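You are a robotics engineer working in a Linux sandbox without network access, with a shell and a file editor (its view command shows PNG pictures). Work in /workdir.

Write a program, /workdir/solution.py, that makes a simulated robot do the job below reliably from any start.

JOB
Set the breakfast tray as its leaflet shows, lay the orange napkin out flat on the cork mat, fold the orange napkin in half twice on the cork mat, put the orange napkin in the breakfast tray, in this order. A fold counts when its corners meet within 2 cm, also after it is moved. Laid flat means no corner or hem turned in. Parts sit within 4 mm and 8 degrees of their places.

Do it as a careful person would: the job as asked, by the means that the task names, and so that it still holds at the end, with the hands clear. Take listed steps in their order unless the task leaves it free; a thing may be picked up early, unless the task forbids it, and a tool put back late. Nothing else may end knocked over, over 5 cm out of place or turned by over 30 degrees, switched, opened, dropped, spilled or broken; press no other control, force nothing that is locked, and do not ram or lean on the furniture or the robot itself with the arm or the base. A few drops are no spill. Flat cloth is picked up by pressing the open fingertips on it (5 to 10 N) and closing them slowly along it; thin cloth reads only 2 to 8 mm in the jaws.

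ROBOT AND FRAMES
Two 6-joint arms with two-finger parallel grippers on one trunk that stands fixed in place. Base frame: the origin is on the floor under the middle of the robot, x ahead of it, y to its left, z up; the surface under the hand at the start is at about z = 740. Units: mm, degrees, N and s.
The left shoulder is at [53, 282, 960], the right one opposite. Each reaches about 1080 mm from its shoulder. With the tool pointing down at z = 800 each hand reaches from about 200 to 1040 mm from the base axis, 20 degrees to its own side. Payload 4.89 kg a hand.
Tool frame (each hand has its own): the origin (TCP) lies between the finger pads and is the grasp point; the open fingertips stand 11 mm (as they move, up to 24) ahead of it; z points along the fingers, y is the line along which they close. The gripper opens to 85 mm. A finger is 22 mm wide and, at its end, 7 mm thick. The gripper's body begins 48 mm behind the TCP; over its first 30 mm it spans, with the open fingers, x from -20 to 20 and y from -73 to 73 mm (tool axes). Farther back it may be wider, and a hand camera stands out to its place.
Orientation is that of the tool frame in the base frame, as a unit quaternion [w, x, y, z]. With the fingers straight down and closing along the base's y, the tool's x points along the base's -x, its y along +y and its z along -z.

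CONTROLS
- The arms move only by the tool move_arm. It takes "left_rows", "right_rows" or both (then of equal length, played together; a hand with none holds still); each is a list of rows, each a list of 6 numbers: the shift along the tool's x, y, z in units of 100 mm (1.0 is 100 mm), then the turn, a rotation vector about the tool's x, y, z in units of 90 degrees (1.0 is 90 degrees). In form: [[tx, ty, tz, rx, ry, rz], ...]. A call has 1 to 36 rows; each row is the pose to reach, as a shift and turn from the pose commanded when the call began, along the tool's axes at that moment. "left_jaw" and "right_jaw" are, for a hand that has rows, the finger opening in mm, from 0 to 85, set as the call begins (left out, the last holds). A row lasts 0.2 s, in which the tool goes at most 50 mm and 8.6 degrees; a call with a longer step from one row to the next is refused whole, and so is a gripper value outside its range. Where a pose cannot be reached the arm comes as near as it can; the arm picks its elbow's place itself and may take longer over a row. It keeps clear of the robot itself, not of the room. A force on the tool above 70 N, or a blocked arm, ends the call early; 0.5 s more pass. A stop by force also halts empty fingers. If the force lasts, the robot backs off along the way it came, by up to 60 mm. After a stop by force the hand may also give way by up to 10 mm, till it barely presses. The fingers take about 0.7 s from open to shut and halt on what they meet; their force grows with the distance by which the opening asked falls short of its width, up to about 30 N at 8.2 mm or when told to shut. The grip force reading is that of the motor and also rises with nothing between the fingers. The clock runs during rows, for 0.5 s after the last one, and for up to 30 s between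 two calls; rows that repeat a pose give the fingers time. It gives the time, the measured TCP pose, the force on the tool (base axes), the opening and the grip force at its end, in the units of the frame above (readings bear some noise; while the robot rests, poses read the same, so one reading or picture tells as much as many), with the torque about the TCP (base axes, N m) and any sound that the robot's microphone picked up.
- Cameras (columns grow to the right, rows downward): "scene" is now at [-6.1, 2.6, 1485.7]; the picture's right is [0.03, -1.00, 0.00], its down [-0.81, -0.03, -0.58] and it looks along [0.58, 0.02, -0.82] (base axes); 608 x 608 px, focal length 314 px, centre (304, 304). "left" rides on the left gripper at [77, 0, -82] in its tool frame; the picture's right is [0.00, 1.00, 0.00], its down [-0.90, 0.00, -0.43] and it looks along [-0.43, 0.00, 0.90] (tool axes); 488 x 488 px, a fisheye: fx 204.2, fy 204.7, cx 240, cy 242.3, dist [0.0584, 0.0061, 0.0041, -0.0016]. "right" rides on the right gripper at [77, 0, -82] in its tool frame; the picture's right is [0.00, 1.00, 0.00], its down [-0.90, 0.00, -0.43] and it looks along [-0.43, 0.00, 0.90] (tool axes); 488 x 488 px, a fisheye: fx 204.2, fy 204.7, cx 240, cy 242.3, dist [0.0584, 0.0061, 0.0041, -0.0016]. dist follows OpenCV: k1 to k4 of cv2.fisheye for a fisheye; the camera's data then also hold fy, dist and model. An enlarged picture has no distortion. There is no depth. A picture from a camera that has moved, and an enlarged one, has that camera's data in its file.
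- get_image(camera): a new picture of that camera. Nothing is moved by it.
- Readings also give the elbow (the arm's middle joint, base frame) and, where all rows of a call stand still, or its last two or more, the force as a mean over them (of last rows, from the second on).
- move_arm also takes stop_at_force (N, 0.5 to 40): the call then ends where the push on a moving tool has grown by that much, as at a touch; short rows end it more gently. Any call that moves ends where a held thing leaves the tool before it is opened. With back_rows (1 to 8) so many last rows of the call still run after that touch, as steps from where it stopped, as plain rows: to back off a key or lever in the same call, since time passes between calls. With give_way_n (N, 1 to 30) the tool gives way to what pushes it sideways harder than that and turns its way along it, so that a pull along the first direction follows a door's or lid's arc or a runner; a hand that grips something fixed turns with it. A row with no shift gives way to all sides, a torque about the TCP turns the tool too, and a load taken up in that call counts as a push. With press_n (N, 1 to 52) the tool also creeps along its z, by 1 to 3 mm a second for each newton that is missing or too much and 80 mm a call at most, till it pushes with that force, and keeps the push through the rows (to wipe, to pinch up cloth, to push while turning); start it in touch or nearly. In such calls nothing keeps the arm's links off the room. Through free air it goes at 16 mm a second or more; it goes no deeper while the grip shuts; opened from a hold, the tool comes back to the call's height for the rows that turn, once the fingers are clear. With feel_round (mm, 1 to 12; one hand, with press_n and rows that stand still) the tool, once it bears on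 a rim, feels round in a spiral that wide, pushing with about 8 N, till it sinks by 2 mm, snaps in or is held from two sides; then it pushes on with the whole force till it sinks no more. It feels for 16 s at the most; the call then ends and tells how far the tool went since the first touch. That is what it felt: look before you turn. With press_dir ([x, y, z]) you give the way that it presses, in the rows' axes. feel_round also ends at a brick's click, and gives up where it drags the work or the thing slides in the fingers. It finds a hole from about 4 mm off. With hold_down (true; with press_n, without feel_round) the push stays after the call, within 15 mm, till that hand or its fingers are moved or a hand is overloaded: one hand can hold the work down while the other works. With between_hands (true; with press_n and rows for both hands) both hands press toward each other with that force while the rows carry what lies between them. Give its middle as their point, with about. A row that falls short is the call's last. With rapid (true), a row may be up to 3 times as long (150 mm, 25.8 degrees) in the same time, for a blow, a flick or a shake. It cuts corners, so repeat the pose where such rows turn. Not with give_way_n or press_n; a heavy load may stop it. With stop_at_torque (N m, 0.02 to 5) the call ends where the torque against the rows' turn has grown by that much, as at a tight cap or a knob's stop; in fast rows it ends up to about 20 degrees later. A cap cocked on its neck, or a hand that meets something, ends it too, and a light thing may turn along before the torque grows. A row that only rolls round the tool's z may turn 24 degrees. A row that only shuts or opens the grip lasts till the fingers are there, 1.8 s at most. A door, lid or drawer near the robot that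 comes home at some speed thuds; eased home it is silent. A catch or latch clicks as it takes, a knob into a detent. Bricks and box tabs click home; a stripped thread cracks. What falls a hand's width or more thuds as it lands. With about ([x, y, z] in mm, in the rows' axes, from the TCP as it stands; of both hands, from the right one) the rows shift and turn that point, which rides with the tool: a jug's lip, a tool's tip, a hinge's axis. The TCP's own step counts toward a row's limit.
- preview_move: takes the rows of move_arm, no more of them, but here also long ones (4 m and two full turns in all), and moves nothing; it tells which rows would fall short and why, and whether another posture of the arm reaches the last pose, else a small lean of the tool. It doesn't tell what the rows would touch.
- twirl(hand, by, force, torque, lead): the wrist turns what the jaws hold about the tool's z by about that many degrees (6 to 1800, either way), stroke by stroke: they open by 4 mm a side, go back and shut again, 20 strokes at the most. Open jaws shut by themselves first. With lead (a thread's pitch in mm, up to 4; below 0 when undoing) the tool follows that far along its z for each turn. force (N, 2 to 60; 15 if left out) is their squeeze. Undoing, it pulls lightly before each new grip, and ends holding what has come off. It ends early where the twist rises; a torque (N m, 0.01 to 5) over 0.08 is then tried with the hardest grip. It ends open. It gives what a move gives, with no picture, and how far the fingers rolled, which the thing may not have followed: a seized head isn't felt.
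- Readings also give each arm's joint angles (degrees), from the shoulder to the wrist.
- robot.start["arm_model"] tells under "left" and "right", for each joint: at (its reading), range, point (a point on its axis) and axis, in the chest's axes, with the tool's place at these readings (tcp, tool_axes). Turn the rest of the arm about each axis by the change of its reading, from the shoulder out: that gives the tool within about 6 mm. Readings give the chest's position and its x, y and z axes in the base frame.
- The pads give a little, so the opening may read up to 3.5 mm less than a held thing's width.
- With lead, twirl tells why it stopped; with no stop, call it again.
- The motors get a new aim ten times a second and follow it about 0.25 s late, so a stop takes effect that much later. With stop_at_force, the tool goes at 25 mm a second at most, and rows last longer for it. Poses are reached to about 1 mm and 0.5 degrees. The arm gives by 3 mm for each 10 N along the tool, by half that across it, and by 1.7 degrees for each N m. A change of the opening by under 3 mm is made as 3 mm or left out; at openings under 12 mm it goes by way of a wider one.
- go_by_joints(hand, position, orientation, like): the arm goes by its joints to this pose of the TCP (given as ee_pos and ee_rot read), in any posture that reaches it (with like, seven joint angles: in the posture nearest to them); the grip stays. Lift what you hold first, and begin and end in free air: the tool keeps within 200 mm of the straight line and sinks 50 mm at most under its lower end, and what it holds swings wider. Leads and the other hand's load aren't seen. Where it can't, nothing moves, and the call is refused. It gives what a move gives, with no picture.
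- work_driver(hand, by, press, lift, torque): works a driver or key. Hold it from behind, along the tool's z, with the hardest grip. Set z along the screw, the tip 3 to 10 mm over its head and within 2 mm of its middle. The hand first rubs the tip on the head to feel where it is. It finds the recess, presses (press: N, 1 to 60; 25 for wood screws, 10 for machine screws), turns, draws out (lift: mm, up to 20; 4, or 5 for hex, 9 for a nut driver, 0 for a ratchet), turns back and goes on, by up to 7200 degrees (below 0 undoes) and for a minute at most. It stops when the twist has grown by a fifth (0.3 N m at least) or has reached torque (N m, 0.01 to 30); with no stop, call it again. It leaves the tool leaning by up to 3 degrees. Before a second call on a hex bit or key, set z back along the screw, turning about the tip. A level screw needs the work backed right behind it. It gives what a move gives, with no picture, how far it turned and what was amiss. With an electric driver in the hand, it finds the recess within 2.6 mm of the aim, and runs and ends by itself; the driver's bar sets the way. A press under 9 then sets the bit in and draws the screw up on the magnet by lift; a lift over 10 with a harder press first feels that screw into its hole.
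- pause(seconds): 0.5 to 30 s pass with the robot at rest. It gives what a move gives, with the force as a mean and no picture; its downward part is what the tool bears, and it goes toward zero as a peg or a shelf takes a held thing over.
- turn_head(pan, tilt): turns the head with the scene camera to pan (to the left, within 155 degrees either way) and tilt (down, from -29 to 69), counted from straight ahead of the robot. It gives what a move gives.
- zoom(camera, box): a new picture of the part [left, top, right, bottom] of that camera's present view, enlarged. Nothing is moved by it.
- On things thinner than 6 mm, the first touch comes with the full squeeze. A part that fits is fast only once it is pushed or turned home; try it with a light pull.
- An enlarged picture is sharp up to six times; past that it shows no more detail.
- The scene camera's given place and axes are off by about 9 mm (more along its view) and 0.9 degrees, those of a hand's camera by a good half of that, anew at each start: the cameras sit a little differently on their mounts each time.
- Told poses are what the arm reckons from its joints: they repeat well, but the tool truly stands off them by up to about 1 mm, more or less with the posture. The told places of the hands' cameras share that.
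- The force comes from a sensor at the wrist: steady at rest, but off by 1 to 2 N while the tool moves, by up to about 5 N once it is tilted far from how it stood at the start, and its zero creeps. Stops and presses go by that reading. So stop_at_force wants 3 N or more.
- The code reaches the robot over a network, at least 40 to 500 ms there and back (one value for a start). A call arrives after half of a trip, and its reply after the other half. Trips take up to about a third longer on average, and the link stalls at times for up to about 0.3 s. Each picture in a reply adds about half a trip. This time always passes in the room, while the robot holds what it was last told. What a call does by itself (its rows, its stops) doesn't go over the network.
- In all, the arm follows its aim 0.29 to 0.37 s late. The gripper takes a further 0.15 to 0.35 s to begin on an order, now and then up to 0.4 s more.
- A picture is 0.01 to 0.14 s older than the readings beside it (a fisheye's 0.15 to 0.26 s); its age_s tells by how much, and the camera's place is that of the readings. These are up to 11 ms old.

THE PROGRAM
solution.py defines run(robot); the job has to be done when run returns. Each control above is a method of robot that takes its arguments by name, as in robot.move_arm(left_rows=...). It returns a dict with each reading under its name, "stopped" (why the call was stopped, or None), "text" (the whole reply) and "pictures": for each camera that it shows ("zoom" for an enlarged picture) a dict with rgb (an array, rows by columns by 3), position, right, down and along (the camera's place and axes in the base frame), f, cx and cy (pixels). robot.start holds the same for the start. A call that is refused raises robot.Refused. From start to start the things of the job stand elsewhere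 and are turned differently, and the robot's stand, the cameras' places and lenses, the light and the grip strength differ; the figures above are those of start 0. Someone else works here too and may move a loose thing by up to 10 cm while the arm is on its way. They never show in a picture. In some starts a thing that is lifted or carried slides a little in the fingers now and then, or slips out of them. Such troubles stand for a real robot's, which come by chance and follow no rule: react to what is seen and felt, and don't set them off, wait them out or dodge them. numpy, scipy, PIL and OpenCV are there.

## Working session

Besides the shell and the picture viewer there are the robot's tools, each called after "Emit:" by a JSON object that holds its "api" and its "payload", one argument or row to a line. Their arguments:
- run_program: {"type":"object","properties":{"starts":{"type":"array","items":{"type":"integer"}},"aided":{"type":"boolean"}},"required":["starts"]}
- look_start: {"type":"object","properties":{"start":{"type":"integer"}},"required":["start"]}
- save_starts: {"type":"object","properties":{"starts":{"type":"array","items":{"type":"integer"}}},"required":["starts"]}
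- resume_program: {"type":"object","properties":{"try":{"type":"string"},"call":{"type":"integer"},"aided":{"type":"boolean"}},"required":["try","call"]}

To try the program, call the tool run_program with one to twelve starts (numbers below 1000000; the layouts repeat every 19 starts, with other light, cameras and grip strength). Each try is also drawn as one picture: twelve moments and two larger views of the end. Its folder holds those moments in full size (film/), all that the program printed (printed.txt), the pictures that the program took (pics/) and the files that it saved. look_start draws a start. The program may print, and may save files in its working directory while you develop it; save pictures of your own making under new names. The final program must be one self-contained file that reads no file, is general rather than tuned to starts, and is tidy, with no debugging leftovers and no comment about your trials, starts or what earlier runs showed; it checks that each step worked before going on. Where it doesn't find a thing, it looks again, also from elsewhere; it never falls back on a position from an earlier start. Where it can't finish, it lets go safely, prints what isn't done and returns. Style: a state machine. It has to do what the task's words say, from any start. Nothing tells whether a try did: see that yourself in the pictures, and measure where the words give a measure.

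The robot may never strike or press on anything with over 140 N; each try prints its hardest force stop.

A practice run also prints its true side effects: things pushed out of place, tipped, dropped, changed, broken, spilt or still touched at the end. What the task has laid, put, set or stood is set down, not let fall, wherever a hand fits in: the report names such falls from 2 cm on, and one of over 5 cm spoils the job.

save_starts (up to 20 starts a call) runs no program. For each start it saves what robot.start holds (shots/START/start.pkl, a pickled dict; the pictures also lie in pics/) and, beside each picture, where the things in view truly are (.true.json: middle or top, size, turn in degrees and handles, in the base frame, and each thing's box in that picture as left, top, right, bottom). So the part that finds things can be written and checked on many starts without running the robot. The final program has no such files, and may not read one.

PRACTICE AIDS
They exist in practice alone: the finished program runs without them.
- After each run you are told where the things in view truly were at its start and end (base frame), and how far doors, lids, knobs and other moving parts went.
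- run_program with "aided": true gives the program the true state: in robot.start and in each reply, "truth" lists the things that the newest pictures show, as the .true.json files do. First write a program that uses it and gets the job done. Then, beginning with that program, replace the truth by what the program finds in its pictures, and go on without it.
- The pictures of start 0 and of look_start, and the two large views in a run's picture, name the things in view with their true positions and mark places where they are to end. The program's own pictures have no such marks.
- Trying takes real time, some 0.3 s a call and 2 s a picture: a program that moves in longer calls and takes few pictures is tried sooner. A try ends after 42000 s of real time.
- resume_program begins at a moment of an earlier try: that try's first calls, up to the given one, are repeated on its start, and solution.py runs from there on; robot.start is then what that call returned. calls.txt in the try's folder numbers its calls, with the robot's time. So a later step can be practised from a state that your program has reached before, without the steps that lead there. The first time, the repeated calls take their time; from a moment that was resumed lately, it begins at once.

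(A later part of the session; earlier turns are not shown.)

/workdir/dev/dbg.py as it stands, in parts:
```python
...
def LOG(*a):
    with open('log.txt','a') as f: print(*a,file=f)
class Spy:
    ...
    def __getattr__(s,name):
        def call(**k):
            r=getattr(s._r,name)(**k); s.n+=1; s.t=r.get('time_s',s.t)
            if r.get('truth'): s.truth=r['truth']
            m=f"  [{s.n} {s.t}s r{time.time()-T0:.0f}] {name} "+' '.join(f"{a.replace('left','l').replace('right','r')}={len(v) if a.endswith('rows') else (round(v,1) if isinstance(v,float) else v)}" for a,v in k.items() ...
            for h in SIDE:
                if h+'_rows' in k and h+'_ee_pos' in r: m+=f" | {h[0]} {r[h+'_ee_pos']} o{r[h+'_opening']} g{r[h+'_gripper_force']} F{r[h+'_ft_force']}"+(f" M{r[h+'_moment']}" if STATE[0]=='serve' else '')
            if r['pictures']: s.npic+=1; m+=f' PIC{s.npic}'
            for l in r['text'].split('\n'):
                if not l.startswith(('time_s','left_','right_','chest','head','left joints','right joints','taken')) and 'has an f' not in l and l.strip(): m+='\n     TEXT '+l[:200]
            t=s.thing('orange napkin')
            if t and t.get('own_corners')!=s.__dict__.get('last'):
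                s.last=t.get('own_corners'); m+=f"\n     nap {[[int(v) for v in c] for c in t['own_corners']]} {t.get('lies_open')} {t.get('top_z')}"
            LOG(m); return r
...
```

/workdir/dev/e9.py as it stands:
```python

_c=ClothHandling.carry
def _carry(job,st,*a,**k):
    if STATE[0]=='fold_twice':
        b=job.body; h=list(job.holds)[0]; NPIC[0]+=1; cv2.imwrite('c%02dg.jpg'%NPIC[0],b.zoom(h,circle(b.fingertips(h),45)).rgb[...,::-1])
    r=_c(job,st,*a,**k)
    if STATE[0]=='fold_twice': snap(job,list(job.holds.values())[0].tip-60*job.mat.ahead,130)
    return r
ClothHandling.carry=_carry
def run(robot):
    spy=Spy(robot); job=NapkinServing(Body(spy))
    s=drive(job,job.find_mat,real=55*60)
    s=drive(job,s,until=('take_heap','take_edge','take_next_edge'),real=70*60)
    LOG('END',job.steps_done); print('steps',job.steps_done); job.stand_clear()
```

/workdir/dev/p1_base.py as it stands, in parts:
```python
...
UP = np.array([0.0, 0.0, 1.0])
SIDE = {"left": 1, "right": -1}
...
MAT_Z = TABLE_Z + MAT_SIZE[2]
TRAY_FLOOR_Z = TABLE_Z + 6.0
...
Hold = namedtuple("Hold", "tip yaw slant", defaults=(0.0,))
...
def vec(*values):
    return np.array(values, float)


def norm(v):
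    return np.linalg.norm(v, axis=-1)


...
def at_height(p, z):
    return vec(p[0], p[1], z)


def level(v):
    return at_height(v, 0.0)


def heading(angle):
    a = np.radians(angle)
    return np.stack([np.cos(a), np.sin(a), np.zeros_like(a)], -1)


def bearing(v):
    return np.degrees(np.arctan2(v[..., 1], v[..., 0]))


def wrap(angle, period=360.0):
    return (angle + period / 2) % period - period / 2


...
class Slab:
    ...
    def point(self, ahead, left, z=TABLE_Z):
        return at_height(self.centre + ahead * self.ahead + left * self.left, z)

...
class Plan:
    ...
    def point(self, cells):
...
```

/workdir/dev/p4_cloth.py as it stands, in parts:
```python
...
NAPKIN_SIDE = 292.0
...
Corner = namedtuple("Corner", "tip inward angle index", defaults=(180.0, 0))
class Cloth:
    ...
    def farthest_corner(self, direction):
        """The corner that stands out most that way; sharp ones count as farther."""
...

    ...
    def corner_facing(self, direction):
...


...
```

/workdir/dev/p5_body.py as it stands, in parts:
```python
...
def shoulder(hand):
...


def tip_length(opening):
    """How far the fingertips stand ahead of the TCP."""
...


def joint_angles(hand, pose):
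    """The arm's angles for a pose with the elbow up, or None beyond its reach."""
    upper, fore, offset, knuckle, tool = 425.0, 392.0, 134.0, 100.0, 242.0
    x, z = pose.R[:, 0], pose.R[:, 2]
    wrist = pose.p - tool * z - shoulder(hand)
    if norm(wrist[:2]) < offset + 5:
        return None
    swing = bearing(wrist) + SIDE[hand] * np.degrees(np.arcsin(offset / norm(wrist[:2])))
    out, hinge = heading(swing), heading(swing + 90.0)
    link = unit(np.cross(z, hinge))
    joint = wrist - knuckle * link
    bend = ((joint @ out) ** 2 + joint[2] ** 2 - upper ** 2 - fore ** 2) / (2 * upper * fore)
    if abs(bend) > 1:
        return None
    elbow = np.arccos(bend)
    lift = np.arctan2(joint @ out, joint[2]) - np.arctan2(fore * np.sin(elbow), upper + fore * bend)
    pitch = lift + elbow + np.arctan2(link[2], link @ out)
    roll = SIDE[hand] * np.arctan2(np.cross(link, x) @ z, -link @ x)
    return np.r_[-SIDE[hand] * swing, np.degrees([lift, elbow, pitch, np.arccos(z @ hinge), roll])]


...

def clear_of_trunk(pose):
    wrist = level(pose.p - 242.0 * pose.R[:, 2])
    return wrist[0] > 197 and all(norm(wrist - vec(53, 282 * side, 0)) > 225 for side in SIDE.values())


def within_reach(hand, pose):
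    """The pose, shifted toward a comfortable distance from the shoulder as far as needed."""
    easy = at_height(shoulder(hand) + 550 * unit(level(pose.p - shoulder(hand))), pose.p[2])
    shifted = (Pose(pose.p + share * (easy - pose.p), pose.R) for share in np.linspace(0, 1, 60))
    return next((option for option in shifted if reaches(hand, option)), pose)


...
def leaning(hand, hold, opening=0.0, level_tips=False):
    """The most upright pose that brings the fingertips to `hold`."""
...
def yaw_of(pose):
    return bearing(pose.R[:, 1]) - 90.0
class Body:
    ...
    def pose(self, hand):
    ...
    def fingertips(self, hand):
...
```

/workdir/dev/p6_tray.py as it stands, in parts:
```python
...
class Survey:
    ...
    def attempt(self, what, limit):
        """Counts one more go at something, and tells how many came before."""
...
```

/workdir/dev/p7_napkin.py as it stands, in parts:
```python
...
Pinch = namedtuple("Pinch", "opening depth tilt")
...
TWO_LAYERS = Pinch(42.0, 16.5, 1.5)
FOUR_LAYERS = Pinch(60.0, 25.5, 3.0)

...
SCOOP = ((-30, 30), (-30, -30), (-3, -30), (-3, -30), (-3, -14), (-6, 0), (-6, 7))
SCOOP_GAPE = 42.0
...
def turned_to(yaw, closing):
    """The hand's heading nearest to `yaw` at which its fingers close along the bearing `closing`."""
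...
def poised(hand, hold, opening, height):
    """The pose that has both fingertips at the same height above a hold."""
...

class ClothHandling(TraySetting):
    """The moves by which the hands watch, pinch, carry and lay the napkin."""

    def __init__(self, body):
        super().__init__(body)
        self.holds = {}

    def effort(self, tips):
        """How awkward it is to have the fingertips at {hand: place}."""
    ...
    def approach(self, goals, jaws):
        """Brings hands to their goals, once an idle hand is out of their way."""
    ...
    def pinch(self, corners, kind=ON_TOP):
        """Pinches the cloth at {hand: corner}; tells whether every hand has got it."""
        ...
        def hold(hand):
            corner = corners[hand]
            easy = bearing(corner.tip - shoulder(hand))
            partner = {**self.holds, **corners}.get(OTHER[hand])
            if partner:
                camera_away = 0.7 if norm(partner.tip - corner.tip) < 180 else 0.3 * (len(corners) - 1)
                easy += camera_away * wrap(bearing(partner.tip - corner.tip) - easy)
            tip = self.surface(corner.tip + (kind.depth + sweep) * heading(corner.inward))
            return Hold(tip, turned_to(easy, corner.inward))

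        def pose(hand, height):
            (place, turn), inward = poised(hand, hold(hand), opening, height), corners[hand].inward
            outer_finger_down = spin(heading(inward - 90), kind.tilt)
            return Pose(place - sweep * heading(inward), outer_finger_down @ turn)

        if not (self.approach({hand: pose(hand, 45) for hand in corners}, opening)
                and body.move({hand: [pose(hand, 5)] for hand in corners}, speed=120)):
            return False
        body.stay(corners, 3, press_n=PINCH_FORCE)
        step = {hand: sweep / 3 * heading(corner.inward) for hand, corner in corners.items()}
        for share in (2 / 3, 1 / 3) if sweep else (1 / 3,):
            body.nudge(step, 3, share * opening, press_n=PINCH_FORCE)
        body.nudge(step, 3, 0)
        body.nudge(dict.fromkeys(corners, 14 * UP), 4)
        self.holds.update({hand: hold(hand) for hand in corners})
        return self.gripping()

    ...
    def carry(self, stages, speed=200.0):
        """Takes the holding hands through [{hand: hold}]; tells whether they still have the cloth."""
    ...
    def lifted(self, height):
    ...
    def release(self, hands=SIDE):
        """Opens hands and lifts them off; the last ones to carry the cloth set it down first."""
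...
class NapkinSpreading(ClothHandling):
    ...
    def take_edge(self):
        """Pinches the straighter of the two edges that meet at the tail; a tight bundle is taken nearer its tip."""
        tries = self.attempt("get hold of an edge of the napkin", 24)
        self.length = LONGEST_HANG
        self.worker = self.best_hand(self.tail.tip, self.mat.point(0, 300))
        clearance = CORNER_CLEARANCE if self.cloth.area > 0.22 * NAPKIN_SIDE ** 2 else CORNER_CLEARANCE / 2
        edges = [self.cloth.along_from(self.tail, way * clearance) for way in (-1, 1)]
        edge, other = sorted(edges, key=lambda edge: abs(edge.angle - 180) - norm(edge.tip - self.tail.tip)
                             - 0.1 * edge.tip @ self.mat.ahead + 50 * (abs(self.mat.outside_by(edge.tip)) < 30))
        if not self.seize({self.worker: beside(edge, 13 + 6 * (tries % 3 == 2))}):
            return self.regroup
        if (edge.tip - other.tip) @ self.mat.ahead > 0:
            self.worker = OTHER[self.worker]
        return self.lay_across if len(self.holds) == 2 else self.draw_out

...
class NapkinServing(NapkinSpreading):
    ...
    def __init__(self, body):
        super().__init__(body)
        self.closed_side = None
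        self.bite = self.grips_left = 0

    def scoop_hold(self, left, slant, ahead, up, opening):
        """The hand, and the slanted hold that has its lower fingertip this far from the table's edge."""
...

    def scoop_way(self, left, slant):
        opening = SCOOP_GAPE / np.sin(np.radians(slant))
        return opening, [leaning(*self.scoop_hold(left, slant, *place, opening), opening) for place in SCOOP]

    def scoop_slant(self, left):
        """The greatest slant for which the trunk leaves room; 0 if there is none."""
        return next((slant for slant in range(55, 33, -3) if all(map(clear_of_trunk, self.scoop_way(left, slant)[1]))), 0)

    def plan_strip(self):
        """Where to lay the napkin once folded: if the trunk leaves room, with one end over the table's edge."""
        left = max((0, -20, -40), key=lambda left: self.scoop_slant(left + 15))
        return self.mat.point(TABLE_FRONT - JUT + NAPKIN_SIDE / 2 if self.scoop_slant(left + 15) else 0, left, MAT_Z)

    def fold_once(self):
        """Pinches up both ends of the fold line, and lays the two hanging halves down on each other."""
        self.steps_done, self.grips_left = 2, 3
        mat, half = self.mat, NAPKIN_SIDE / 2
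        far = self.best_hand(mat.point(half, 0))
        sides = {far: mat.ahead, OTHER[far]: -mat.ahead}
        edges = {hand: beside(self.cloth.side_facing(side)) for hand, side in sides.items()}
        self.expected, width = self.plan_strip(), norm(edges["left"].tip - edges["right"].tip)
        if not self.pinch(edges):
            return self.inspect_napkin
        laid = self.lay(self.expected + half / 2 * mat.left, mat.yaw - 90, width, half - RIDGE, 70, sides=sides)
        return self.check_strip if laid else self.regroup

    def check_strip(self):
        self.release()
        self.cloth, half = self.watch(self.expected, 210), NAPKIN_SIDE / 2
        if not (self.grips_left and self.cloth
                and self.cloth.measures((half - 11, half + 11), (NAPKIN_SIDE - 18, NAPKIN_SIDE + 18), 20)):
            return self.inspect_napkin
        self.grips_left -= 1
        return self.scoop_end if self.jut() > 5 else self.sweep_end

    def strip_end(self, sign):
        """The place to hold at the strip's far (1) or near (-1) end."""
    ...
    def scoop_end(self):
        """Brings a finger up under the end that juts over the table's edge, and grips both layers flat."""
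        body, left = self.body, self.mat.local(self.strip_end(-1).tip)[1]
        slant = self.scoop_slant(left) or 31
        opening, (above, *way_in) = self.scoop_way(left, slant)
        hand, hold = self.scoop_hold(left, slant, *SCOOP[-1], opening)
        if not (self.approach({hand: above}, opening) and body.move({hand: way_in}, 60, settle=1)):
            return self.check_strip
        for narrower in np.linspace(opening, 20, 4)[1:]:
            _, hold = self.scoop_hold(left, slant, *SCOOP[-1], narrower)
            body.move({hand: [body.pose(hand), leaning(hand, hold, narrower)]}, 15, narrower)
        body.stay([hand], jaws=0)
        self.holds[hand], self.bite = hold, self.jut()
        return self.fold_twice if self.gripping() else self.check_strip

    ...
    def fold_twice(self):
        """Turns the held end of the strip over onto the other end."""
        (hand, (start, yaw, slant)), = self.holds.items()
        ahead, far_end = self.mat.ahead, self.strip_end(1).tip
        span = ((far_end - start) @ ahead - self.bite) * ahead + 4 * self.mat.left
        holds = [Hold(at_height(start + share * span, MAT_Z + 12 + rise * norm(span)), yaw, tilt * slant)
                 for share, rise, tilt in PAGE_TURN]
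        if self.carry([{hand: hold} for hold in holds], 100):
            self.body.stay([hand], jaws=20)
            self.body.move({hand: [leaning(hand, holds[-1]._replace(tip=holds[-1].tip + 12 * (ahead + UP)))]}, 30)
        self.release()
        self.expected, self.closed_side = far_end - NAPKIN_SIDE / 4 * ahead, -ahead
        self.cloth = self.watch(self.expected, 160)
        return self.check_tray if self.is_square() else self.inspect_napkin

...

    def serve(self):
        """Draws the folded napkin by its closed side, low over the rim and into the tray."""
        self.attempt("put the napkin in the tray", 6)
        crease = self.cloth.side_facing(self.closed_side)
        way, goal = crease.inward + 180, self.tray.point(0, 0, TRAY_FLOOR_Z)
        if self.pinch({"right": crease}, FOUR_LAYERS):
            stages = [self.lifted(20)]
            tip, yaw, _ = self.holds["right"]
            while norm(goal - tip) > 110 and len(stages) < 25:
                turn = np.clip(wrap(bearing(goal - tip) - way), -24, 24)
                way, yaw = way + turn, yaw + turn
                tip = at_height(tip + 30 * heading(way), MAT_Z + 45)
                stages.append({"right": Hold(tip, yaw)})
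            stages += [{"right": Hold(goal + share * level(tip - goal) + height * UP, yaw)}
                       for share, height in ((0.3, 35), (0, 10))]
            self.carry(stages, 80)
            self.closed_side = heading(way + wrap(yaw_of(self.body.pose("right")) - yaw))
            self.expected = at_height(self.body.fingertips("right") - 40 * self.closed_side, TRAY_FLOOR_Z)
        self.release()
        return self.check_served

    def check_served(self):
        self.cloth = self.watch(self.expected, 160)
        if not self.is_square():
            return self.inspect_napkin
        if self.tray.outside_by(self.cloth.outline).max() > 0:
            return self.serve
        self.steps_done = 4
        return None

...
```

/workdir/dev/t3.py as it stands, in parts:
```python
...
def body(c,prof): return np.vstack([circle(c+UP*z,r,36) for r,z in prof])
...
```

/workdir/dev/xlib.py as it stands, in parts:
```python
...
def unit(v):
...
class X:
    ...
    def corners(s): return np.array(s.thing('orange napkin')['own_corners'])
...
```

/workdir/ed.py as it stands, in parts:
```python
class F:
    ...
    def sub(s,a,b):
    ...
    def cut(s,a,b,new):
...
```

View /workdir/pics/m.png

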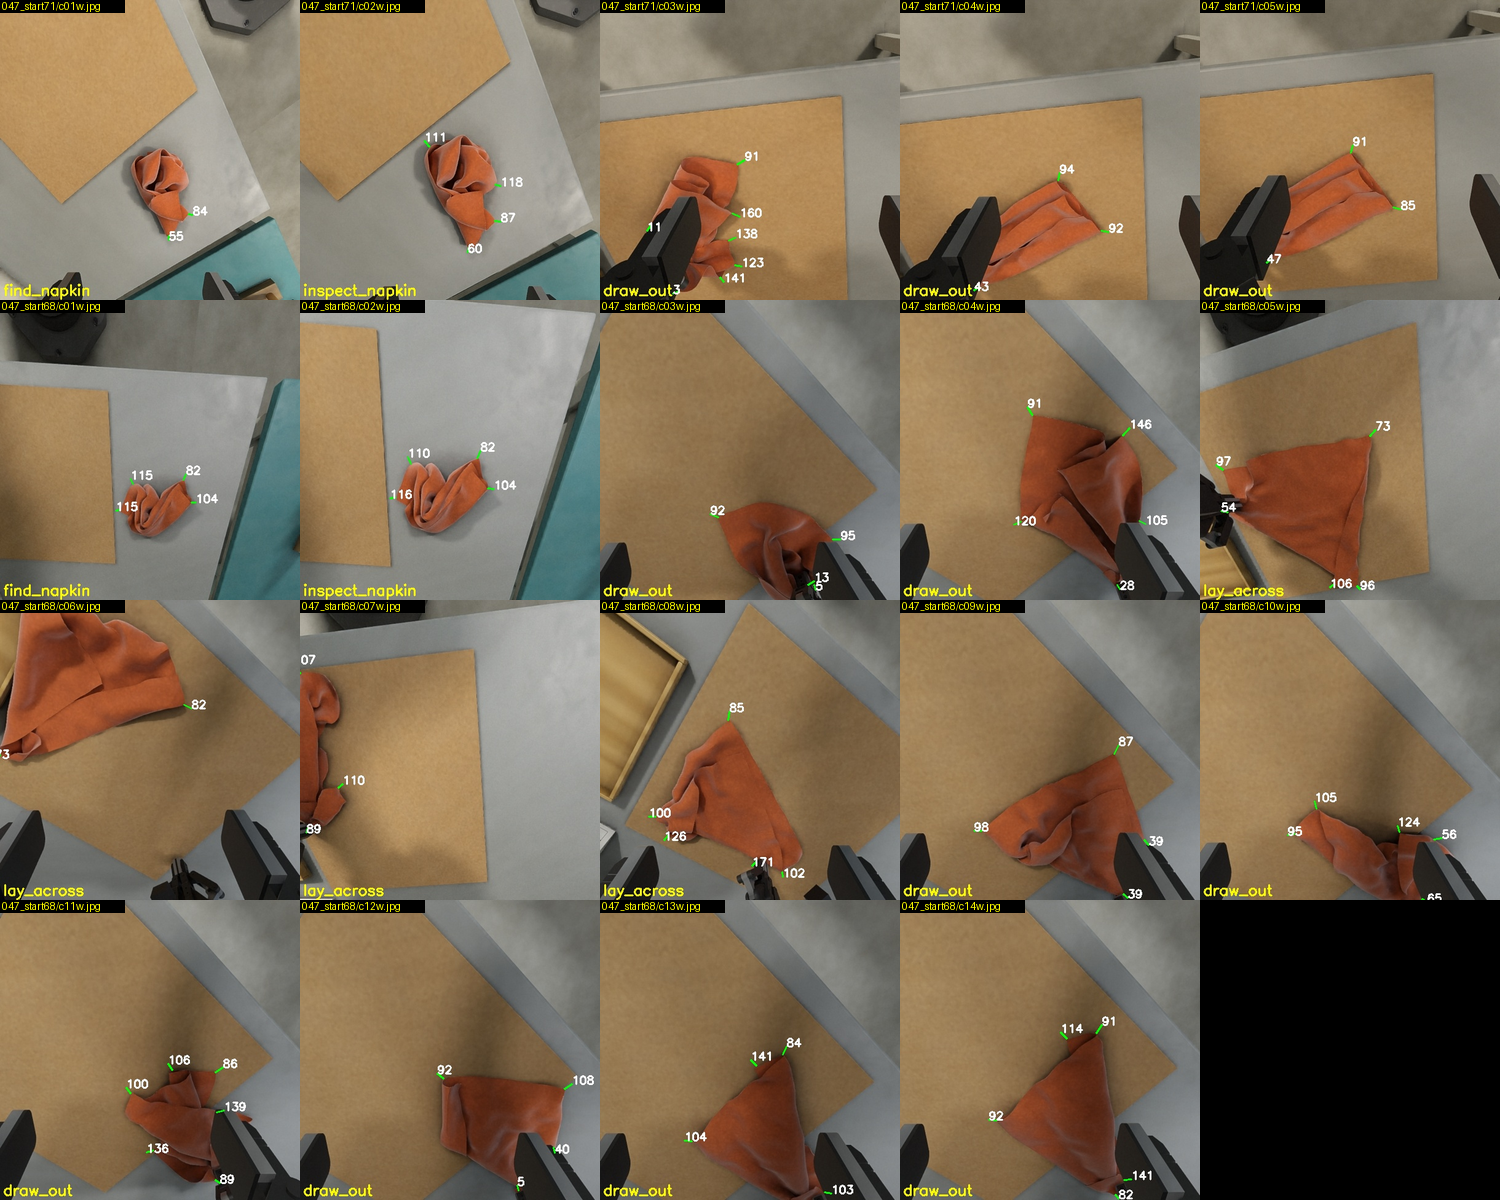

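```bash
cd /workdir && cat cr.py; ./story 047 | sed 's/.*find INS/ /' | cut -c1-330; ./story 045 | sed 's/.*find INS/ /' | cut -c1-260
```

```text
import glob,re,sys,json,numpy as np,collections
for d in sorted(sum([glob.glob('runs/%s_*'%r) for r in sys.argv[1:]],[])):
    L=open(d+'/log.txt').read().split('\n'); st=''; nap=None; o=[]
    for i,l in enumerate(L):
        if l.startswith('STATE'): st=l.split()[1]; nap0=nap
        elif l.startswith('     nap'): nap=np.array(json.loads(l[9:l.rindex(']')+1]))
        elif '-> cloth' in l: area=l.split()[4]
        elif l.startswith('RESULT inspect') and 'open' in l and float(l.split('open ')[1].split()[0])>.9:
            c=nap.mean(0); o.append('[z%s r%s]'%(''.join('%d,'%v for v in nap[:,2]-744),''.join('%d,'%v for v in 207-np.linalg.norm((nap-c)[:,:2],axis=1))))
        elif 'move_arm' in l and 'jaw=0.0' in l and nap is not None and st.startswith('take'):
            n1=np.array(json.loads(L[i+1][9:L[i+1].rindex(']')+1])) if L[i+1].startswith('     nap') else nap
            for h,p in re.findall(r'\| (.) (\[.*?\]) o',l):
                p=np.array(json.loads(p)); d0=np.linalg.norm((nap0-p)[:,:2],axis=1); d1=np.linalg.norm((n1-p)[:,:2],axis=1)
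                o.append(st[5].upper()+(area[1:4] if st[5]=='e' else '')+''.join('(c%d:%d>%d)'%(k,d0[k],d1[k]) for k in range(4) if d0[k]<52))
    if o: print(d[-2:],' '.join(o))
  heap(.23) draw(.34) draw(.55) X(.55) INS(.56) draw(.36) X(.41) X(.33) X(.53) X(.42) next_edge regroup(.42) draw(.4) X(.36) X(.69) INS(.69) sides(.64) spread!S(.66) slide_back(.97) INS fold_once{8,14}(.49) check_strip{296}(.51) scoop_end(.5) fold_twice{20}(.26) check_tray serve(.25) check_served{24} INS
  heap(.21) draw(.3) draw(.35) X(.44) X(.4) X(.37) X(.39) next_edge regroup(.39) draw(.4) X(.31) X(.65) INS(.65) sides(.6) spread!S(.67) slide_back(.96) INS fold_once{2,11}(.48) check_strip{291}(.49) scoop_end!R check_strip{291} scoop_end!R check_strip{291} scoop_end!R check_strip{291} INS
  heap(.2) draw(.24) draw(.31) X(.34) X(.59) INS(.6) sides(.56) spread!S(.66) slide_back(.98) INS fold_once{3,8}(.49) check_strip{294}(.51) scoop_end(.51) fold_twice{13}(.26) check_tray serve(.26) check_served{18}
  heap(.26) draw(.24) draw(.29) draw(.39) X(.42) X(.34) next_edge!R!R!R!R!R!R(.34) regroup(.34) draw(.37) draw(.37) X(.5) X(.72) INS(.72) sides(.66) spread!S(.65) slide_back(.98) INS fold_once{5,9}(.5) check_strip{295}(.52) scoop_end!R check_strip{295} scoop_end!R check_strip{295} scoop_end!R check_strip{295} INS draw
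  heap(.23) draw(.28) draw(.28) X(.32) X(.48) lay_across(.44) X(.71) INS sides(.65) spread!S(.61) slide_back(.98) INS fold_once{5,9}(.49) check_strip{296}(.52) scoop_end!R check_strip{296} scoop_end!R check_strip{296} scoop_end!R check_strip{296} INS draw(.36) X(.48) next_edge regroup(.48) draw(.41) X(.52) X(.6) INS(.6) sides(.5
  heap(.18) draw(.29) draw(.33) X(.31) X(.36) X(.6) X(.47) next_edge regroup(.47) draw(.43) draw(.33) X(.31) X(.56) X
  heap(.19) draw(.38) X(.38) X(.54) INS(.55) sides(.42) spread!S(.25) regroup draw(.37) draw(.38) X(.49) X(.78) INS(.78) sides(.7) spread!S(.66) slide_back(.98) INS slide_back(.98) INS fold_once{8,15}(.49) check_strip{294}(.51) scoop_end(.51) fold_twice{15}(.26) check_tray serve(.25) check_served{20}
  heap(.18) draw(.18) draw(.51) X(.39) X(.63) INS(.65) sides(.61) spread!S(.61) slide_back(.98) INS fold_once{5,6}(.49) check_strip{291}(.51) sweep_end(.48) fold_twice{23}(.27) check_tray serve(.24) check_served{22} INS heap(.23) draw(.4) X(.57) X(.68) INS sides(.63) spread!S(.66) slide_back(.97) INS fold_once{3,11}(.49) check_s
  heap(.19) draw(.26) draw(.41) X(.56) lay_across!L(.4) lay_across(.26) X(.41) next_edge regroup draw(.43) draw(.31) draw(.32) draw(.35) draw(.37) regroup(.37) draw
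  heap(.17) draw(.27) draw(.31) edge!L regroup draw(.33) edge!L(.33) regroup(.33) draw(.33) edge!L(.33) regroup(.33) draw(.33) edge!L(.33) regroup(.33) draw(.34) edge!L(.34) regroup(.34) draw(.34) edge!L!L(.34) regroup(.34) draw
  heap(.18) draw(.27) draw(.43) X(.62) INS(.64) sides(.58) spread!S(.61) slide_back(.91) INS sides(.86) spread!S(.62) slide_back(.93) INS(.92) sides(.88) spread!S(.63) slide_back(.94) INS fold_once{19,31}(.5) check_strip{270}(.51) INS draw(.44) X(.6) X(.71) INS(.72) sides(.66) spread!S(.63) slide_back(.98) INS fold_once{13,17}(.
  heap(.23) draw(.25) draw(.6) X(.52) INS(.54) sides(.51) spread!S(.62) slide_back(.97) INS fold_once{7,26}(.48) check_strip{292}(.5) scoop_end!R check_strip{292} scoop_end!R check_strip{292} scoop_end!R check_strip{292} INS draw(.41) X(.48) INS(.48) sides(.43) spread!S(.65) slide_back(.96) INS fold_once{7,18}(.48) check_strip{2
  heap(.23) draw(.27) draw!L(.25) INS heap(.25) draw(.37) draw(.3) draw!L(.31) INS heap(.28) draw(.19) draw(.32) draw(.38) X(.41) X(.57) X(.5) INS(.51) sides(.46) spread!L(.39) regroup draw(.51) X
  heap(.2) draw(.28) draw(.32) X(.62) X(.71) INS(.71) sides(.66) spread!S(.62) slide_back(.99) INS sides(.9) spread!L(.7) regroup(.7) draw(.48) X(.44) X(.75) INS(.76) sides(.68) spread!S(.66) slide_back(.97) INS sides(.88) spread!S(.66) slide_back(.98) INS sid
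045_start40   [140 166.0s r342 (.19) s P P P choose tell_salt searchs s s s s sraise Stuck("could not " + what)<run_path>.Stuck: could not find the salt pot searchsraise Stuck("could not " + what)<run_path>.Stuck: could not find the salt pot
  heap(.26) draw(.3) draw(.35) draw(.3) draw(.41) X(.41) X(.73) INS(.74) sides(.7) spread!S(.71) slide_back(.96) INS fold_once!L{154,265}(.75) regroup draw(.3) X(.49) INS sides(.46) spread!L(.34) regroup(.33) draw(.39) X(.37) X
  heap(.19) draw(.29) draw(.47) X(.6) INS(.6) sides(.54) spread!S(.61) slide_back(.96) INS fold_once{5,7}(.48) check_strip{295}(.49) scoop_end(.47) fold_twice{12}(.25) check_tray serve(.27) check_served{23} INS heap(.24) draw(.47) X(.53) X(.71) INS(.72) sides(
  heap(.19) draw(.37) X(.34) X(.49) lay_across(.42) X(.76) INS(.76) sides(.69) spread!L(.51) regroup(.51) draw(.6) X(.63) INS(.64) INS sides(.6) spread!S(.55) slide_back(.94) INS sides(.88) spread!S(.66) slide_back(.97) INS fold_once{5,12}(.48) check_strip{295
  heap(.17) draw(.25) draw(.48) X(.57) INS(.58) INS sides(.52) spread!S(.54) slide_back(.95) INS sides!S(.9) spread!S(.66) slide_back(.97) INS sides!L(.9) spread!S(.66) slide_back(.98) INS fold_once{3,15}(.49) check_strip{295}(.5) sweep_end(.45) fold_twice{27}
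045_start49   [202 263.8s r558 (.2) s choose pick carry seat start_over!S!S searchs P P P choose tell_salt pick carry!L start_over searchs s s s s sraise Stuck("could not " + what)<run_path>.Stuck: could not find the salt pot searchsraise Stuck("could not " + 
  heap(.18) draw(.3) draw(.51) X(.53) X(.78) INS(.79) sides(.73) INS(.76) sides(.69) spread!S(.61) slide_back(.97) INS fold_once{10,16}(.48) check_strip{293}(.49) scoop_end(.47) fold_twice{23}(.26) INS heap(.25) draw(.33) draw(.45) X(.48) X(.45) lay_across!L(.
  heap(.18) draw(.25) draw(.43) X(.57) INS(.57) sides(.52) spread!L(.33) regroup(.33) draw(.42) X(.43) X(.65) INS(.67) sides(.61) spread!S(.67) slide_back(.98) INS sides(.89) spread!L(.66) regroup draw(.39) X(.46) X(.56) INS(.56) sides(.51) spread!L(.33) regro
  heap(.23) draw(.35) draw(.53) X(.36) X(.37) regroup(.37) draw(.27) draw(.44) X(.56) X(.67) INS(.68) sides(.63) spread!S(.65) slide_back(.99) INS sides(.9) spread!L(.67) regroup(.67) draw(.52) regroup(.52) draw(.53) regroup(.53) draw(.51) regroup(.51) draw
045_start55   [146 211.0s r366 (.22) s P P P s choose tell_salt pick carry!L start_over searchs s s s sraise Stuck("could not " + what)<run_path>.Stuck: could not find the salt pot searchsraise Stuck("could not " + what)<run_path>.Stuck: could not find the sal
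```

```bash
cd /workdir && cat ed.py && cp dev/p7_napkin.py dev/old_p7i.txt && python3 - <<'E'
from ed import F
F('p5_body.py').cut('def joint_angles','    bend = ((joint','''def wrist_of(hand, pose):
    """The heading of the arm's plane, the last link's direction, and the joint where that link begins."""
    offset, knuckle, tool = 134.0, 100.0, 242.0
    wrist = pose.p - tool * pose.R[:, 2] - shoulder(hand)
    swing = bearing(wrist) + SIDE[hand] * np.degrees(np.arcsin(offset / max(norm(wrist[:2]), offset)))
    link = unit(np.cross(pose.R[:, 2], heading(swing + 90.0)))
    return swing, link, wrist - knuckle * link


def joint_angles(hand, pose):
    """The arm's angles for a pose with the elbow up, or None beyond its reach."""
    upper, fore = 425.0, 392.0
    x, z = pose.R[:, 0], pose.R[:, 2]
    swing, link, joint = wrist_of(hand, pose)
    out, hinge = heading(swing), heading(swing + 90.0)
''').cut('def clear_of_trunk','def within_reach','''def clear_of_trunk(hand, pose):
    """Whether the wrist keeps off the robot's chest and shoulders, and its first joint off the waist."""
    wrist = level(pose.p - 242.0 * pose.R[:, 2])
    ahead, _, above = np.maximum(shoulder(hand) + wrist_of(hand, pose)[2] - vec(161, 0, 800), 0)
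    return (wrist[0] > 197 and all(norm(wrist - vec(53, 282 * side, 0)) > 225 for side in SIDE.values())
            and np.hypot(ahead, above) > 66)


''')
E
sed -n 18,62p dev/p5_body.py
```

```text
class F:
    def __init__(s,n): s.n='/workdir/dev/'+n; s.t=open(s.n).read()
    def sub(s,a,b):
        assert s.t.count(a)==1,(s.t.count(a),a); s.t=s.t.replace(a,b); return s.save()
    def cut(s,a,b,new):
        i=s.t.index(a); j=s.t.index(b,i); s.t=s.t[:i]+new+s.t[j:]; return s.save()
    def save(s): open(s.n,'w').write(s.t); return s

def wrist_of(hand, pose):
    """The heading of the arm's plane, the last link's direction, and the joint where that link begins."""
    offset, knuckle, tool = 134.0, 100.0, 242.0
    wrist = pose.p - tool * pose.R[:, 2] - shoulder(hand)
    swing = bearing(wrist) + SIDE[hand] * np.degrees(np.arcsin(offset / max(norm(wrist[:2]), offset)))
    link = unit(np.cross(pose.R[:, 2], heading(swing + 90.0)))
    return swing, link, wrist - knuckle * link


def joint_angles(hand, pose):
    """The arm's angles for a pose with the elbow up, or None beyond its reach."""
    upper, fore = 425.0, 392.0
    x, z = pose.R[:, 0], pose.R[:, 2]
    swing, link, joint = wrist_of(hand, pose)
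    out, hinge = heading(swing), heading(swing + 90.0)
    bend = ((joint @ out) ** 2 + joint[2] ** 2 - upper ** 2 - fore ** 2) / (2 * upper * fore)
    if abs(bend) > 1:
        return None
    elbow = np.arccos(bend)
    lift = np.arctan2(joint @ out, joint[2]) - np.arctan2(fore * np.sin(elbow), upper + fore * bend)
    pitch = lift + elbow + np.arctan2(link[2], link @ out)
    roll = SIDE[hand] * np.arctan2(np.cross(link, x) @ z, -link @ x)
    return np.r_[-SIDE[hand] * swing, np.degrees([lift, elbow, pitch, np.arccos(z @ hinge), roll])]


def reaches(hand, pose):
    angles = joint_angles(hand, pose)
    return angles is not None and bool(np.all((angles > JOINT_RANGE[:, 0]) & (angles < JOINT_RANGE[:, 1])))


def clear_of_trunk(hand, pose):
    """Whether the wrist keeps off the robot's chest and shoulders, and its first joint off the waist."""
    wrist = level(pose.p - 242.0 * pose.R[:, 2])
    ahead, _, above = np.maximum(shoulder(hand) + wrist_of(hand, pose)[2] - vec(161, 0, 800), 0)
    return (wrist[0] > 197 and all(norm(wrist - vec(53, 282 * side, 0)) > 225 for side in SIDE.values())
            and np.hypot(ahead, above) > 66)


def within_reach(hand, pose):
    """The pose, shifted toward a comfortable distance from the shoulder as far as needed."""
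    easy = at_height(shoulder(hand) + 550 * unit(level(pose.p - shoulder(hand))), pose.p[2])
    shifted = (Pose(pose.p + share * (easy - pose.p), pose.R) for share in np.linspace(0, 1, 60))
    return next((option for option in shifted if reaches(hand, option)), pose)
```

```bash
cd /workdir && python3 - <<'E'
from ed import F
f=F('p7_napkin.py')
f.sub('FOUR_LAYERS = Pinch(60.0, 25.5, 3.0)','FOUR_LAYERS = Pinch(36.0, 14.0, 4.0)')
f.cut('    def scoop_way(self','    def plan_strip','''    def scoop_way(self, left, slant):
        """The hand, its opening, and the poses that take its lower finger under the jutting end."""
        opening = SCOOP_GAPE / np.sin(np.radians(slant))
        holds = [self.scoop_hold(left, slant, *place, opening) for place in SCOOP]
        return holds[0][0], opening, [leaning(*hold, opening) for hold in holds]

    def scoop_slant(self, left):
        """The greatest slant for which the trunk leaves room; 0 if there is none."""
        for slant in range(55, 33, -3):
            hand, _, poses = self.scoop_way(left, slant)
            if all(clear_of_trunk(hand, pose) for pose in poses):
                return slant
        return 0

''')
f.sub('''        slant = self.scoop_slant(left) or 31
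        opening, (above, *way_in) = self.scoop_way(left, slant)
        hand, hold = self.scoop_hold(left, slant, *SCOOP[-1], opening)
''','''        slant = max(self.scoop_slant(left) - 7 * self.grips_tried, 31)
        hand, opening, (above, *way_in) = self.scoop_way(left, slant)
''')
f.sub('self.bite = self.grips_left = 0','self.bite = self.grips_tried = 0')
f.sub('self.steps_done, self.grips_left = 2, 3','self.steps_done, self.grips_tried = 2, -1')
f.sub('''        if not (self.grips_left and self.cloth
''','''        self.grips_tried += 1
        if not (self.grips_tried < 3 and self.cloth
''')
f.sub('''        self.grips_left -= 1
''','')
f.sub('''ahead, far_end = self.mat.ahead, self.strip_end(1).tip
        span = ((far_end - start) @ ahead - self.bite) * ahead + 4 * self.mat.left''','''ahead, far_end = self.mat.ahead, self.strip_end(1).tip
        open_corner = self.cloth.farthest_corner(ahead + 0.6 * self.mat.left).tip
        span = ((open_corner - start) @ ahead - self.bite) * ahead + 5 * self.mat.left''')
f.sub('far_end - NAPKIN_SIDE / 4 * ahead, -ahead','far_end - NAPKIN_SIDE / 4 * ahead, heading(self.mat.yaw - 135)')
f.cut('    def serve(self):','    def check_served','''    def serve(self):
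        """Draws the folded napkin by its closed corner, low over the rim and into the tray."""
        self.attempt("put the napkin in the tray", 6)
        corner = self.cloth.corner_facing(self.closed_side)
        way, goal, lead = bearing(corner - self.cloth.centre), self.tray.point(0, 38, TRAY_FLOOR_Z), 68.0
        if self.pinch({"right": Corner(corner, way + 180)}, FOUR_LAYERS):
            stages = [self.lifted(20)]
            tip, yaw, _ = self.holds["right"]
            while norm(goal - tip + lead * heading(way)) > 110 and len(stages) < 25:
                turn = np.clip(wrap(bearing(goal - tip) - way), -20, 20)
                way, yaw = way + turn, yaw + turn
                tip = at_height(tip + 30 * heading(way), MAT_Z + 45)
                stages.append({"right": Hold(tip, yaw)})
            stages += [{"right": Hold(goal + share * lead * heading(way) + height * UP, yaw)}
                       for share, height in ((0.3, 35), (1, 10))][len(stages) == 1:]
            self.carry(stages, 80)
            self.closed_side = heading(way + wrap(yaw_of(self.body.pose("right")) - yaw))
            self.expected = at_height(self.body.fingertips("right") - lead * self.closed_side, TRAY_FLOOR_Z)
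        self.release()
        return self.check_served

''')
f.sub('''class ClothHandling(TraySetting):''','''def pinchable(hand, hold, opening, inside):
    """The hold, or the least turned one a little further `inside`, that level fingertips reach; or None."""
    for turn in sorted(range(-90, 91, 10), key=abs):
        option = Hold(hold.tip + opening / 2 * abs(np.sin(np.radians(turn))) * inside, hold.yaw + turn)
        pose = poised(hand, option, opening, 0)
        if norm(level(pose.p + tip_length(opening) * pose.R[:, 2] - option.tip)) < 3:
            return option
    return None


class ClothHandling(TraySetting):''')
f.sub('''            return Hold(tip, turned_to(easy, corner.inward))

        def pose(hand, height):
            (place, turn), inward = poised(hand, hold(hand), opening, height), corners[hand].inward''','''            return pinchable(hand, Hold(tip, turned_to(easy, corner.inward)), opening, heading(corner.inward - 90))

        def pose(hand, height):
            (place, turn), inward = poised(hand, holds[hand], opening, height), corners[hand].inward''')
f.sub('''        if not (self.approach({hand: pose(hand, 45) for hand in corners}, opening)
''','''        holds = {hand: hold(hand) for hand in corners}
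        if not (all(holds.values()) and self.approach({hand: pose(hand, 45) for hand in corners}, opening)
''')
f.sub('self.holds.update({hand: hold(hand) for hand in corners})','self.holds.update(holds)')
E
python3 dev/t9.py 2>&1 | cut -c1-420
```

```text
0 [763.0, 125.0];1 [663.0, 175.0];2 [613.0, -25.0];3 [713.0, 125.0];4 [663.0, 125.0];5 [713.0, 25.0];6 [763.0, 125.0];7 [713.0, 25.0];8 [663.0, 125.0];9 [813.0, 75.0];10 [463.0, 125.0];11 [813.0, 175.0];12 [813.0, 125.0];13 [813.0, 125.0];14 [663.0, -486.0];15 [663.0, -25.0];16 [813.0, 75.0];17 [713.0, 75.0];18 [713.0, 125.0];(463, 125, 0)
  e_heap   ;  aw_out [ [0. 0.] 105]   ;  e_edge   ;  aw_out [ [ 30. -30.] 105]   ;  e_edge   ;  across [ [-60.  30.] -15]   ;  t_edge   ;  across [ [-30.  -0.] 0]   ;  napkin   ;  _sides   ;  spread [ [-44.  -0.] 180]  lean34 ;  e_back   ;  napkin   ;  d_once [ [ 0. 73.] -90]   ;  _strip>sweep   ;  NEXT  lean1 ;  _twice   ;  serve  lean3 ;  served   ;
(613, -25, 0)
  e_heap   ;  aw_out [ [ 0. 30.] 105]   ;  e_edge   ;  aw_out [ [-30.  30.] 90]   ;  e_edge   ;  across [ [-90.  30.] -15]   ;  t_edge   ;  across [ [-90.  -0.] 15]   ;  napkin   ;  _sides   ;  spread [ [-44.  -0.] 180]   ;  e_back   ;  napkin   ;  d_once [ [-98.  73.] -90]   ;  _strip>scoop   ;  NEXT  lean43 ;  _twice  lean43 ;  serve  lean4 ;  served   ;
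(663, -486, -45)
  e_heap   ;  aw_out [ [-120.  150.] 300]   ;  e_edge   ;  aw_out [ [-120.  150.] 300]   ;  e_edge  lean43 ;  across [ [-120.  -30.] 45]  lean38 ;  t_edge   ;  across [ [-120.   60.] 45]  lean17 ;  napkin   ;  _sides   ;  spread [ [-44.  -0.] 180]  lean58 ;  e_back   ;  napkin   ;  d_once [ [-98.  73.] -90]  lean10 ;  _strip>scoop   ;  NEXT  lean55 ;  _twice  lean54 ;  serve  lean3 ;  served   ;
(663, -25, 0)
  e_heap   ;  aw_out [ [-30.  30.] 90]   ;  e_edge   ;  aw_out [ [-90.  -0.] 75]   ;  e_edge   ;  across [ [-90.  30.] -15]   ;  t_edge   ;  across [ [-90.  -0.] 15]   ;  napkin   ;  _sides   ;  spread [ [-44.  -0.] 180]   ;  e_back   ;  napkin   ;  d_once [ [-98.  73.] -90]   ;  _strip>scoop   ;  NEXT  lean43 ;  _twice  lean43 ;  serve  lean4 ;  served   ;
(663, 125, 0)
  e_heap   ;  aw_out [ [0. 0.] 105]   ;  e_edge   ;  aw_out [ [0. 0.] 105]   ;  e_edge   ;  across [ [-120.   -0.] 0]   ;  t_edge   ;  across [ [-120.   -0.] 0]   ;  napkin   ;  _sides   ;  spread [ [-44.  -0.] 180]   ;  e_back   ;  napkin   ;  d_once [ [-98.  53.] -90]   ;  _strip>scoop   ;  NEXT  lean43 ;  _twice  lean43 ;  serve  lean4 ;  served   ;
(663, 175, 0)
  e_heap   ;  aw_out [ [0. 0.] 105]   ;  e_edge   ;  aw_out [ [0. 0.] 105]   ;  e_edge   ;  across [ [-120.   -0.] 0]  lean3 ;  t_edge   ;  across [ [-120.   -0.] 0]   ;  napkin   ;  _sides   ;  spread [ [-44.  -0.] 180]   ;  e_back   ;  napkin   ;  d_once [ [-98.  73.] -90]   ;  _strip>scoop   ;  NEXT  lean39 ;  _twice  lean39 ;  serve  lean3 ;  served   ;
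(713, 25, 0)
  e_heap   ;  aw_out [ [-30.  30.] 90]   ;  e_edge   ;  aw_out [ [-90. -30.] 75]   ;  e_edge   ;  across [ [-120.   30.] 0]   ;  t_edge   ;  across [ [-120.   -0.] 0]   ;  napkin   ;  _sides   ;  spread [ [-44.  -0.] 180]   ;  e_back   ;  napkin   ;  d_once [ [-98.  73.] -90]   ;  _strip>scoop   ;  NEXT  lean49 ;  _twice  lean49 ;  serve  lean4 ;  served   ;
(713, 75, 0)
  e_heap   ;  aw_out [ [-30.  -0.] 90]   ;  e_edge   ;  aw_out [ [-30.  30.] 90]   ;  e_edge   ;  across [ [-90.  30.] -15]   ;  t_edge   ;  across [ [-120.   -0.] 0]   ;  napkin   ;  _sides   ;  spread [ [-44.  -0.] 180]   ;  e_back   ;  napkin   ;  d_once [ [-98.  73.] -90]   ;  _strip>scoop   ;  NEXT  lean49 ;  _twice  lean49 ;  serve  lean4 ;  served   ;
(713, 125, 0)
  e_heap   ;  aw_out [ [0. 0.] 105]   ;  e_edge   ;  aw_out [ [-30.  -0.] 90]   ;  e_edge   ;  across [ [-90.  30.] -15]   ;  t_edge   ;  across [ [-120.   -0.] 0]   ;  napkin   ;  _sides   ;  spread [ [-44.  -0.] 180]   ;  e_back   ;  napkin   ;  d_once [ [-98.  53.] -90]   ;  _strip>scoop   ;  NEXT  lean49 ;  _twice  lean49 ;  serve  lean4 ;  served   ;
(763, 125, 0)
  e_heap   ;  aw_out [ [-30.  -0.] 90]   ;  e_edge   ;  aw_out [ [-90. -30.] 75]   ;  e_edge   ;  across [ [-120.   30.] -15]   ;  t_edge   ;  across [ [-120.  -30.] 0]   ;  napkin   ;  _sides   ;  spread [ [-44.  -0.] 180]   ;  e_back   ;  napkin   ;  d_once [ [-98.  73.] -90]   ;  _strip>scoop   ;  NEXT  lean55 ;  _twice  lean55 ;  serve  lean4 ;  served   ;
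(813, 75, 0)
  e_heap   ;  aw_out [ [-60.  -0.] 75]   ;  e_edge   ;  aw_out [ [-90.  30.] 75]   ;  e_edge   ;  across [ [-120.   30.] -15]  lean3 ;  t_edge   ;  across [ [-120.   -0.] 0]  lean3 ;  napkin   ;  _sides   ;  spread [ [-44.  -0.] 180]  lean1 ;  e_back
    [13.7 78.8 15.8 96.6 89.5 13.7]
    [13.7 78.3 14.7 94.9 89.5 13.7] BAD2 lean2 ;  napkin  lean2 ;  d_once [ [-98.  73.] -90]  lean12 ;  _strip>scoop   ;  NEXT  lean55 ;  _twice  lean55 ;  serve  lean4 ;  served   ;
(813, 125, 0)
  e_heap   ;  aw_out [ [-60. -30.] 75]   ;  e_edge   ;  aw_out [ [-90.  -0.] 75]   ;  e_edge
    [ 29.8  78.   15.7  93.7  86.  -90.2]
    [ 29.8  77.9  15.5  93.3  86.  -90.2] BAD2 lean4 ;  across [ [-120.   30.] -15]  lean6 ;  t_edge   ;  across [ [-120.  -30.] 0]  lean8 ;  napkin   ;  _sides   ;  spread [ [-44.  -0.] 180]  lean6 ;  e_back   ;  napkin   ;  d_once [ [-98.  73.] -90]  lean7 ;  _strip>scoop   ;  NEXT  lean54 ;  _twice  lean55 ;  serve  lean4 ;  served   ;
(813, 175, 0)
  e_heap   ;  aw_out [ [-90. -30.] 75]   ;  e_edge   ;  aw_out [ [-90. -30.] 75]   ;  e_edge  lean11 ;  across [ [-90.  60.] -30]  lean12 ;  t_edge   ;  across [ [-120.  -30.] 0]  lean11 ;  napkin   ;  _sides   ;  spread [ [-44.  -0.] 180]  lean11 ;  e_back   ;  napkin   ;  d_once [ [-98.  73.] -90]  lean4 ;  _strip>scoop   ;  NEXT  lean55 ;  _twice  lean55 ;  serve  lean4 ;  served   ;
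```

```bash
cd /workdir && python3 - <<'E'
from ed import F
f=F('p7_napkin.py')
f.sub('''(tries % 3 == 2))}):
            return self.regroup''','''(tries % 3 == 2))}):
            return self.regroup if tries % 2 else self.inspect_napkin''')
F('e9.py').sub('55*60','70*60').sub("real=70*60)\n    LOG","real=90*60)\n    LOG")
F('dbg.py').sub('''+(f" M{r[h+'_moment']}" if STATE[0]=='serve' else '')''','')
E
tail -5 dev/e9.py; ./mf
```

```text
def run(robot):
    spy=Spy(robot); job=NapkinServing(Body(spy))
    s=drive(job,job.find_mat,real=70*60)
    s=drive(job,s,until=('take_heap','take_edge','take_next_edge'),real=90*60)
    LOG('END',job.steps_done); print('steps',job.steps_done); job.stand_clear()
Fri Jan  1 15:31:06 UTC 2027
```

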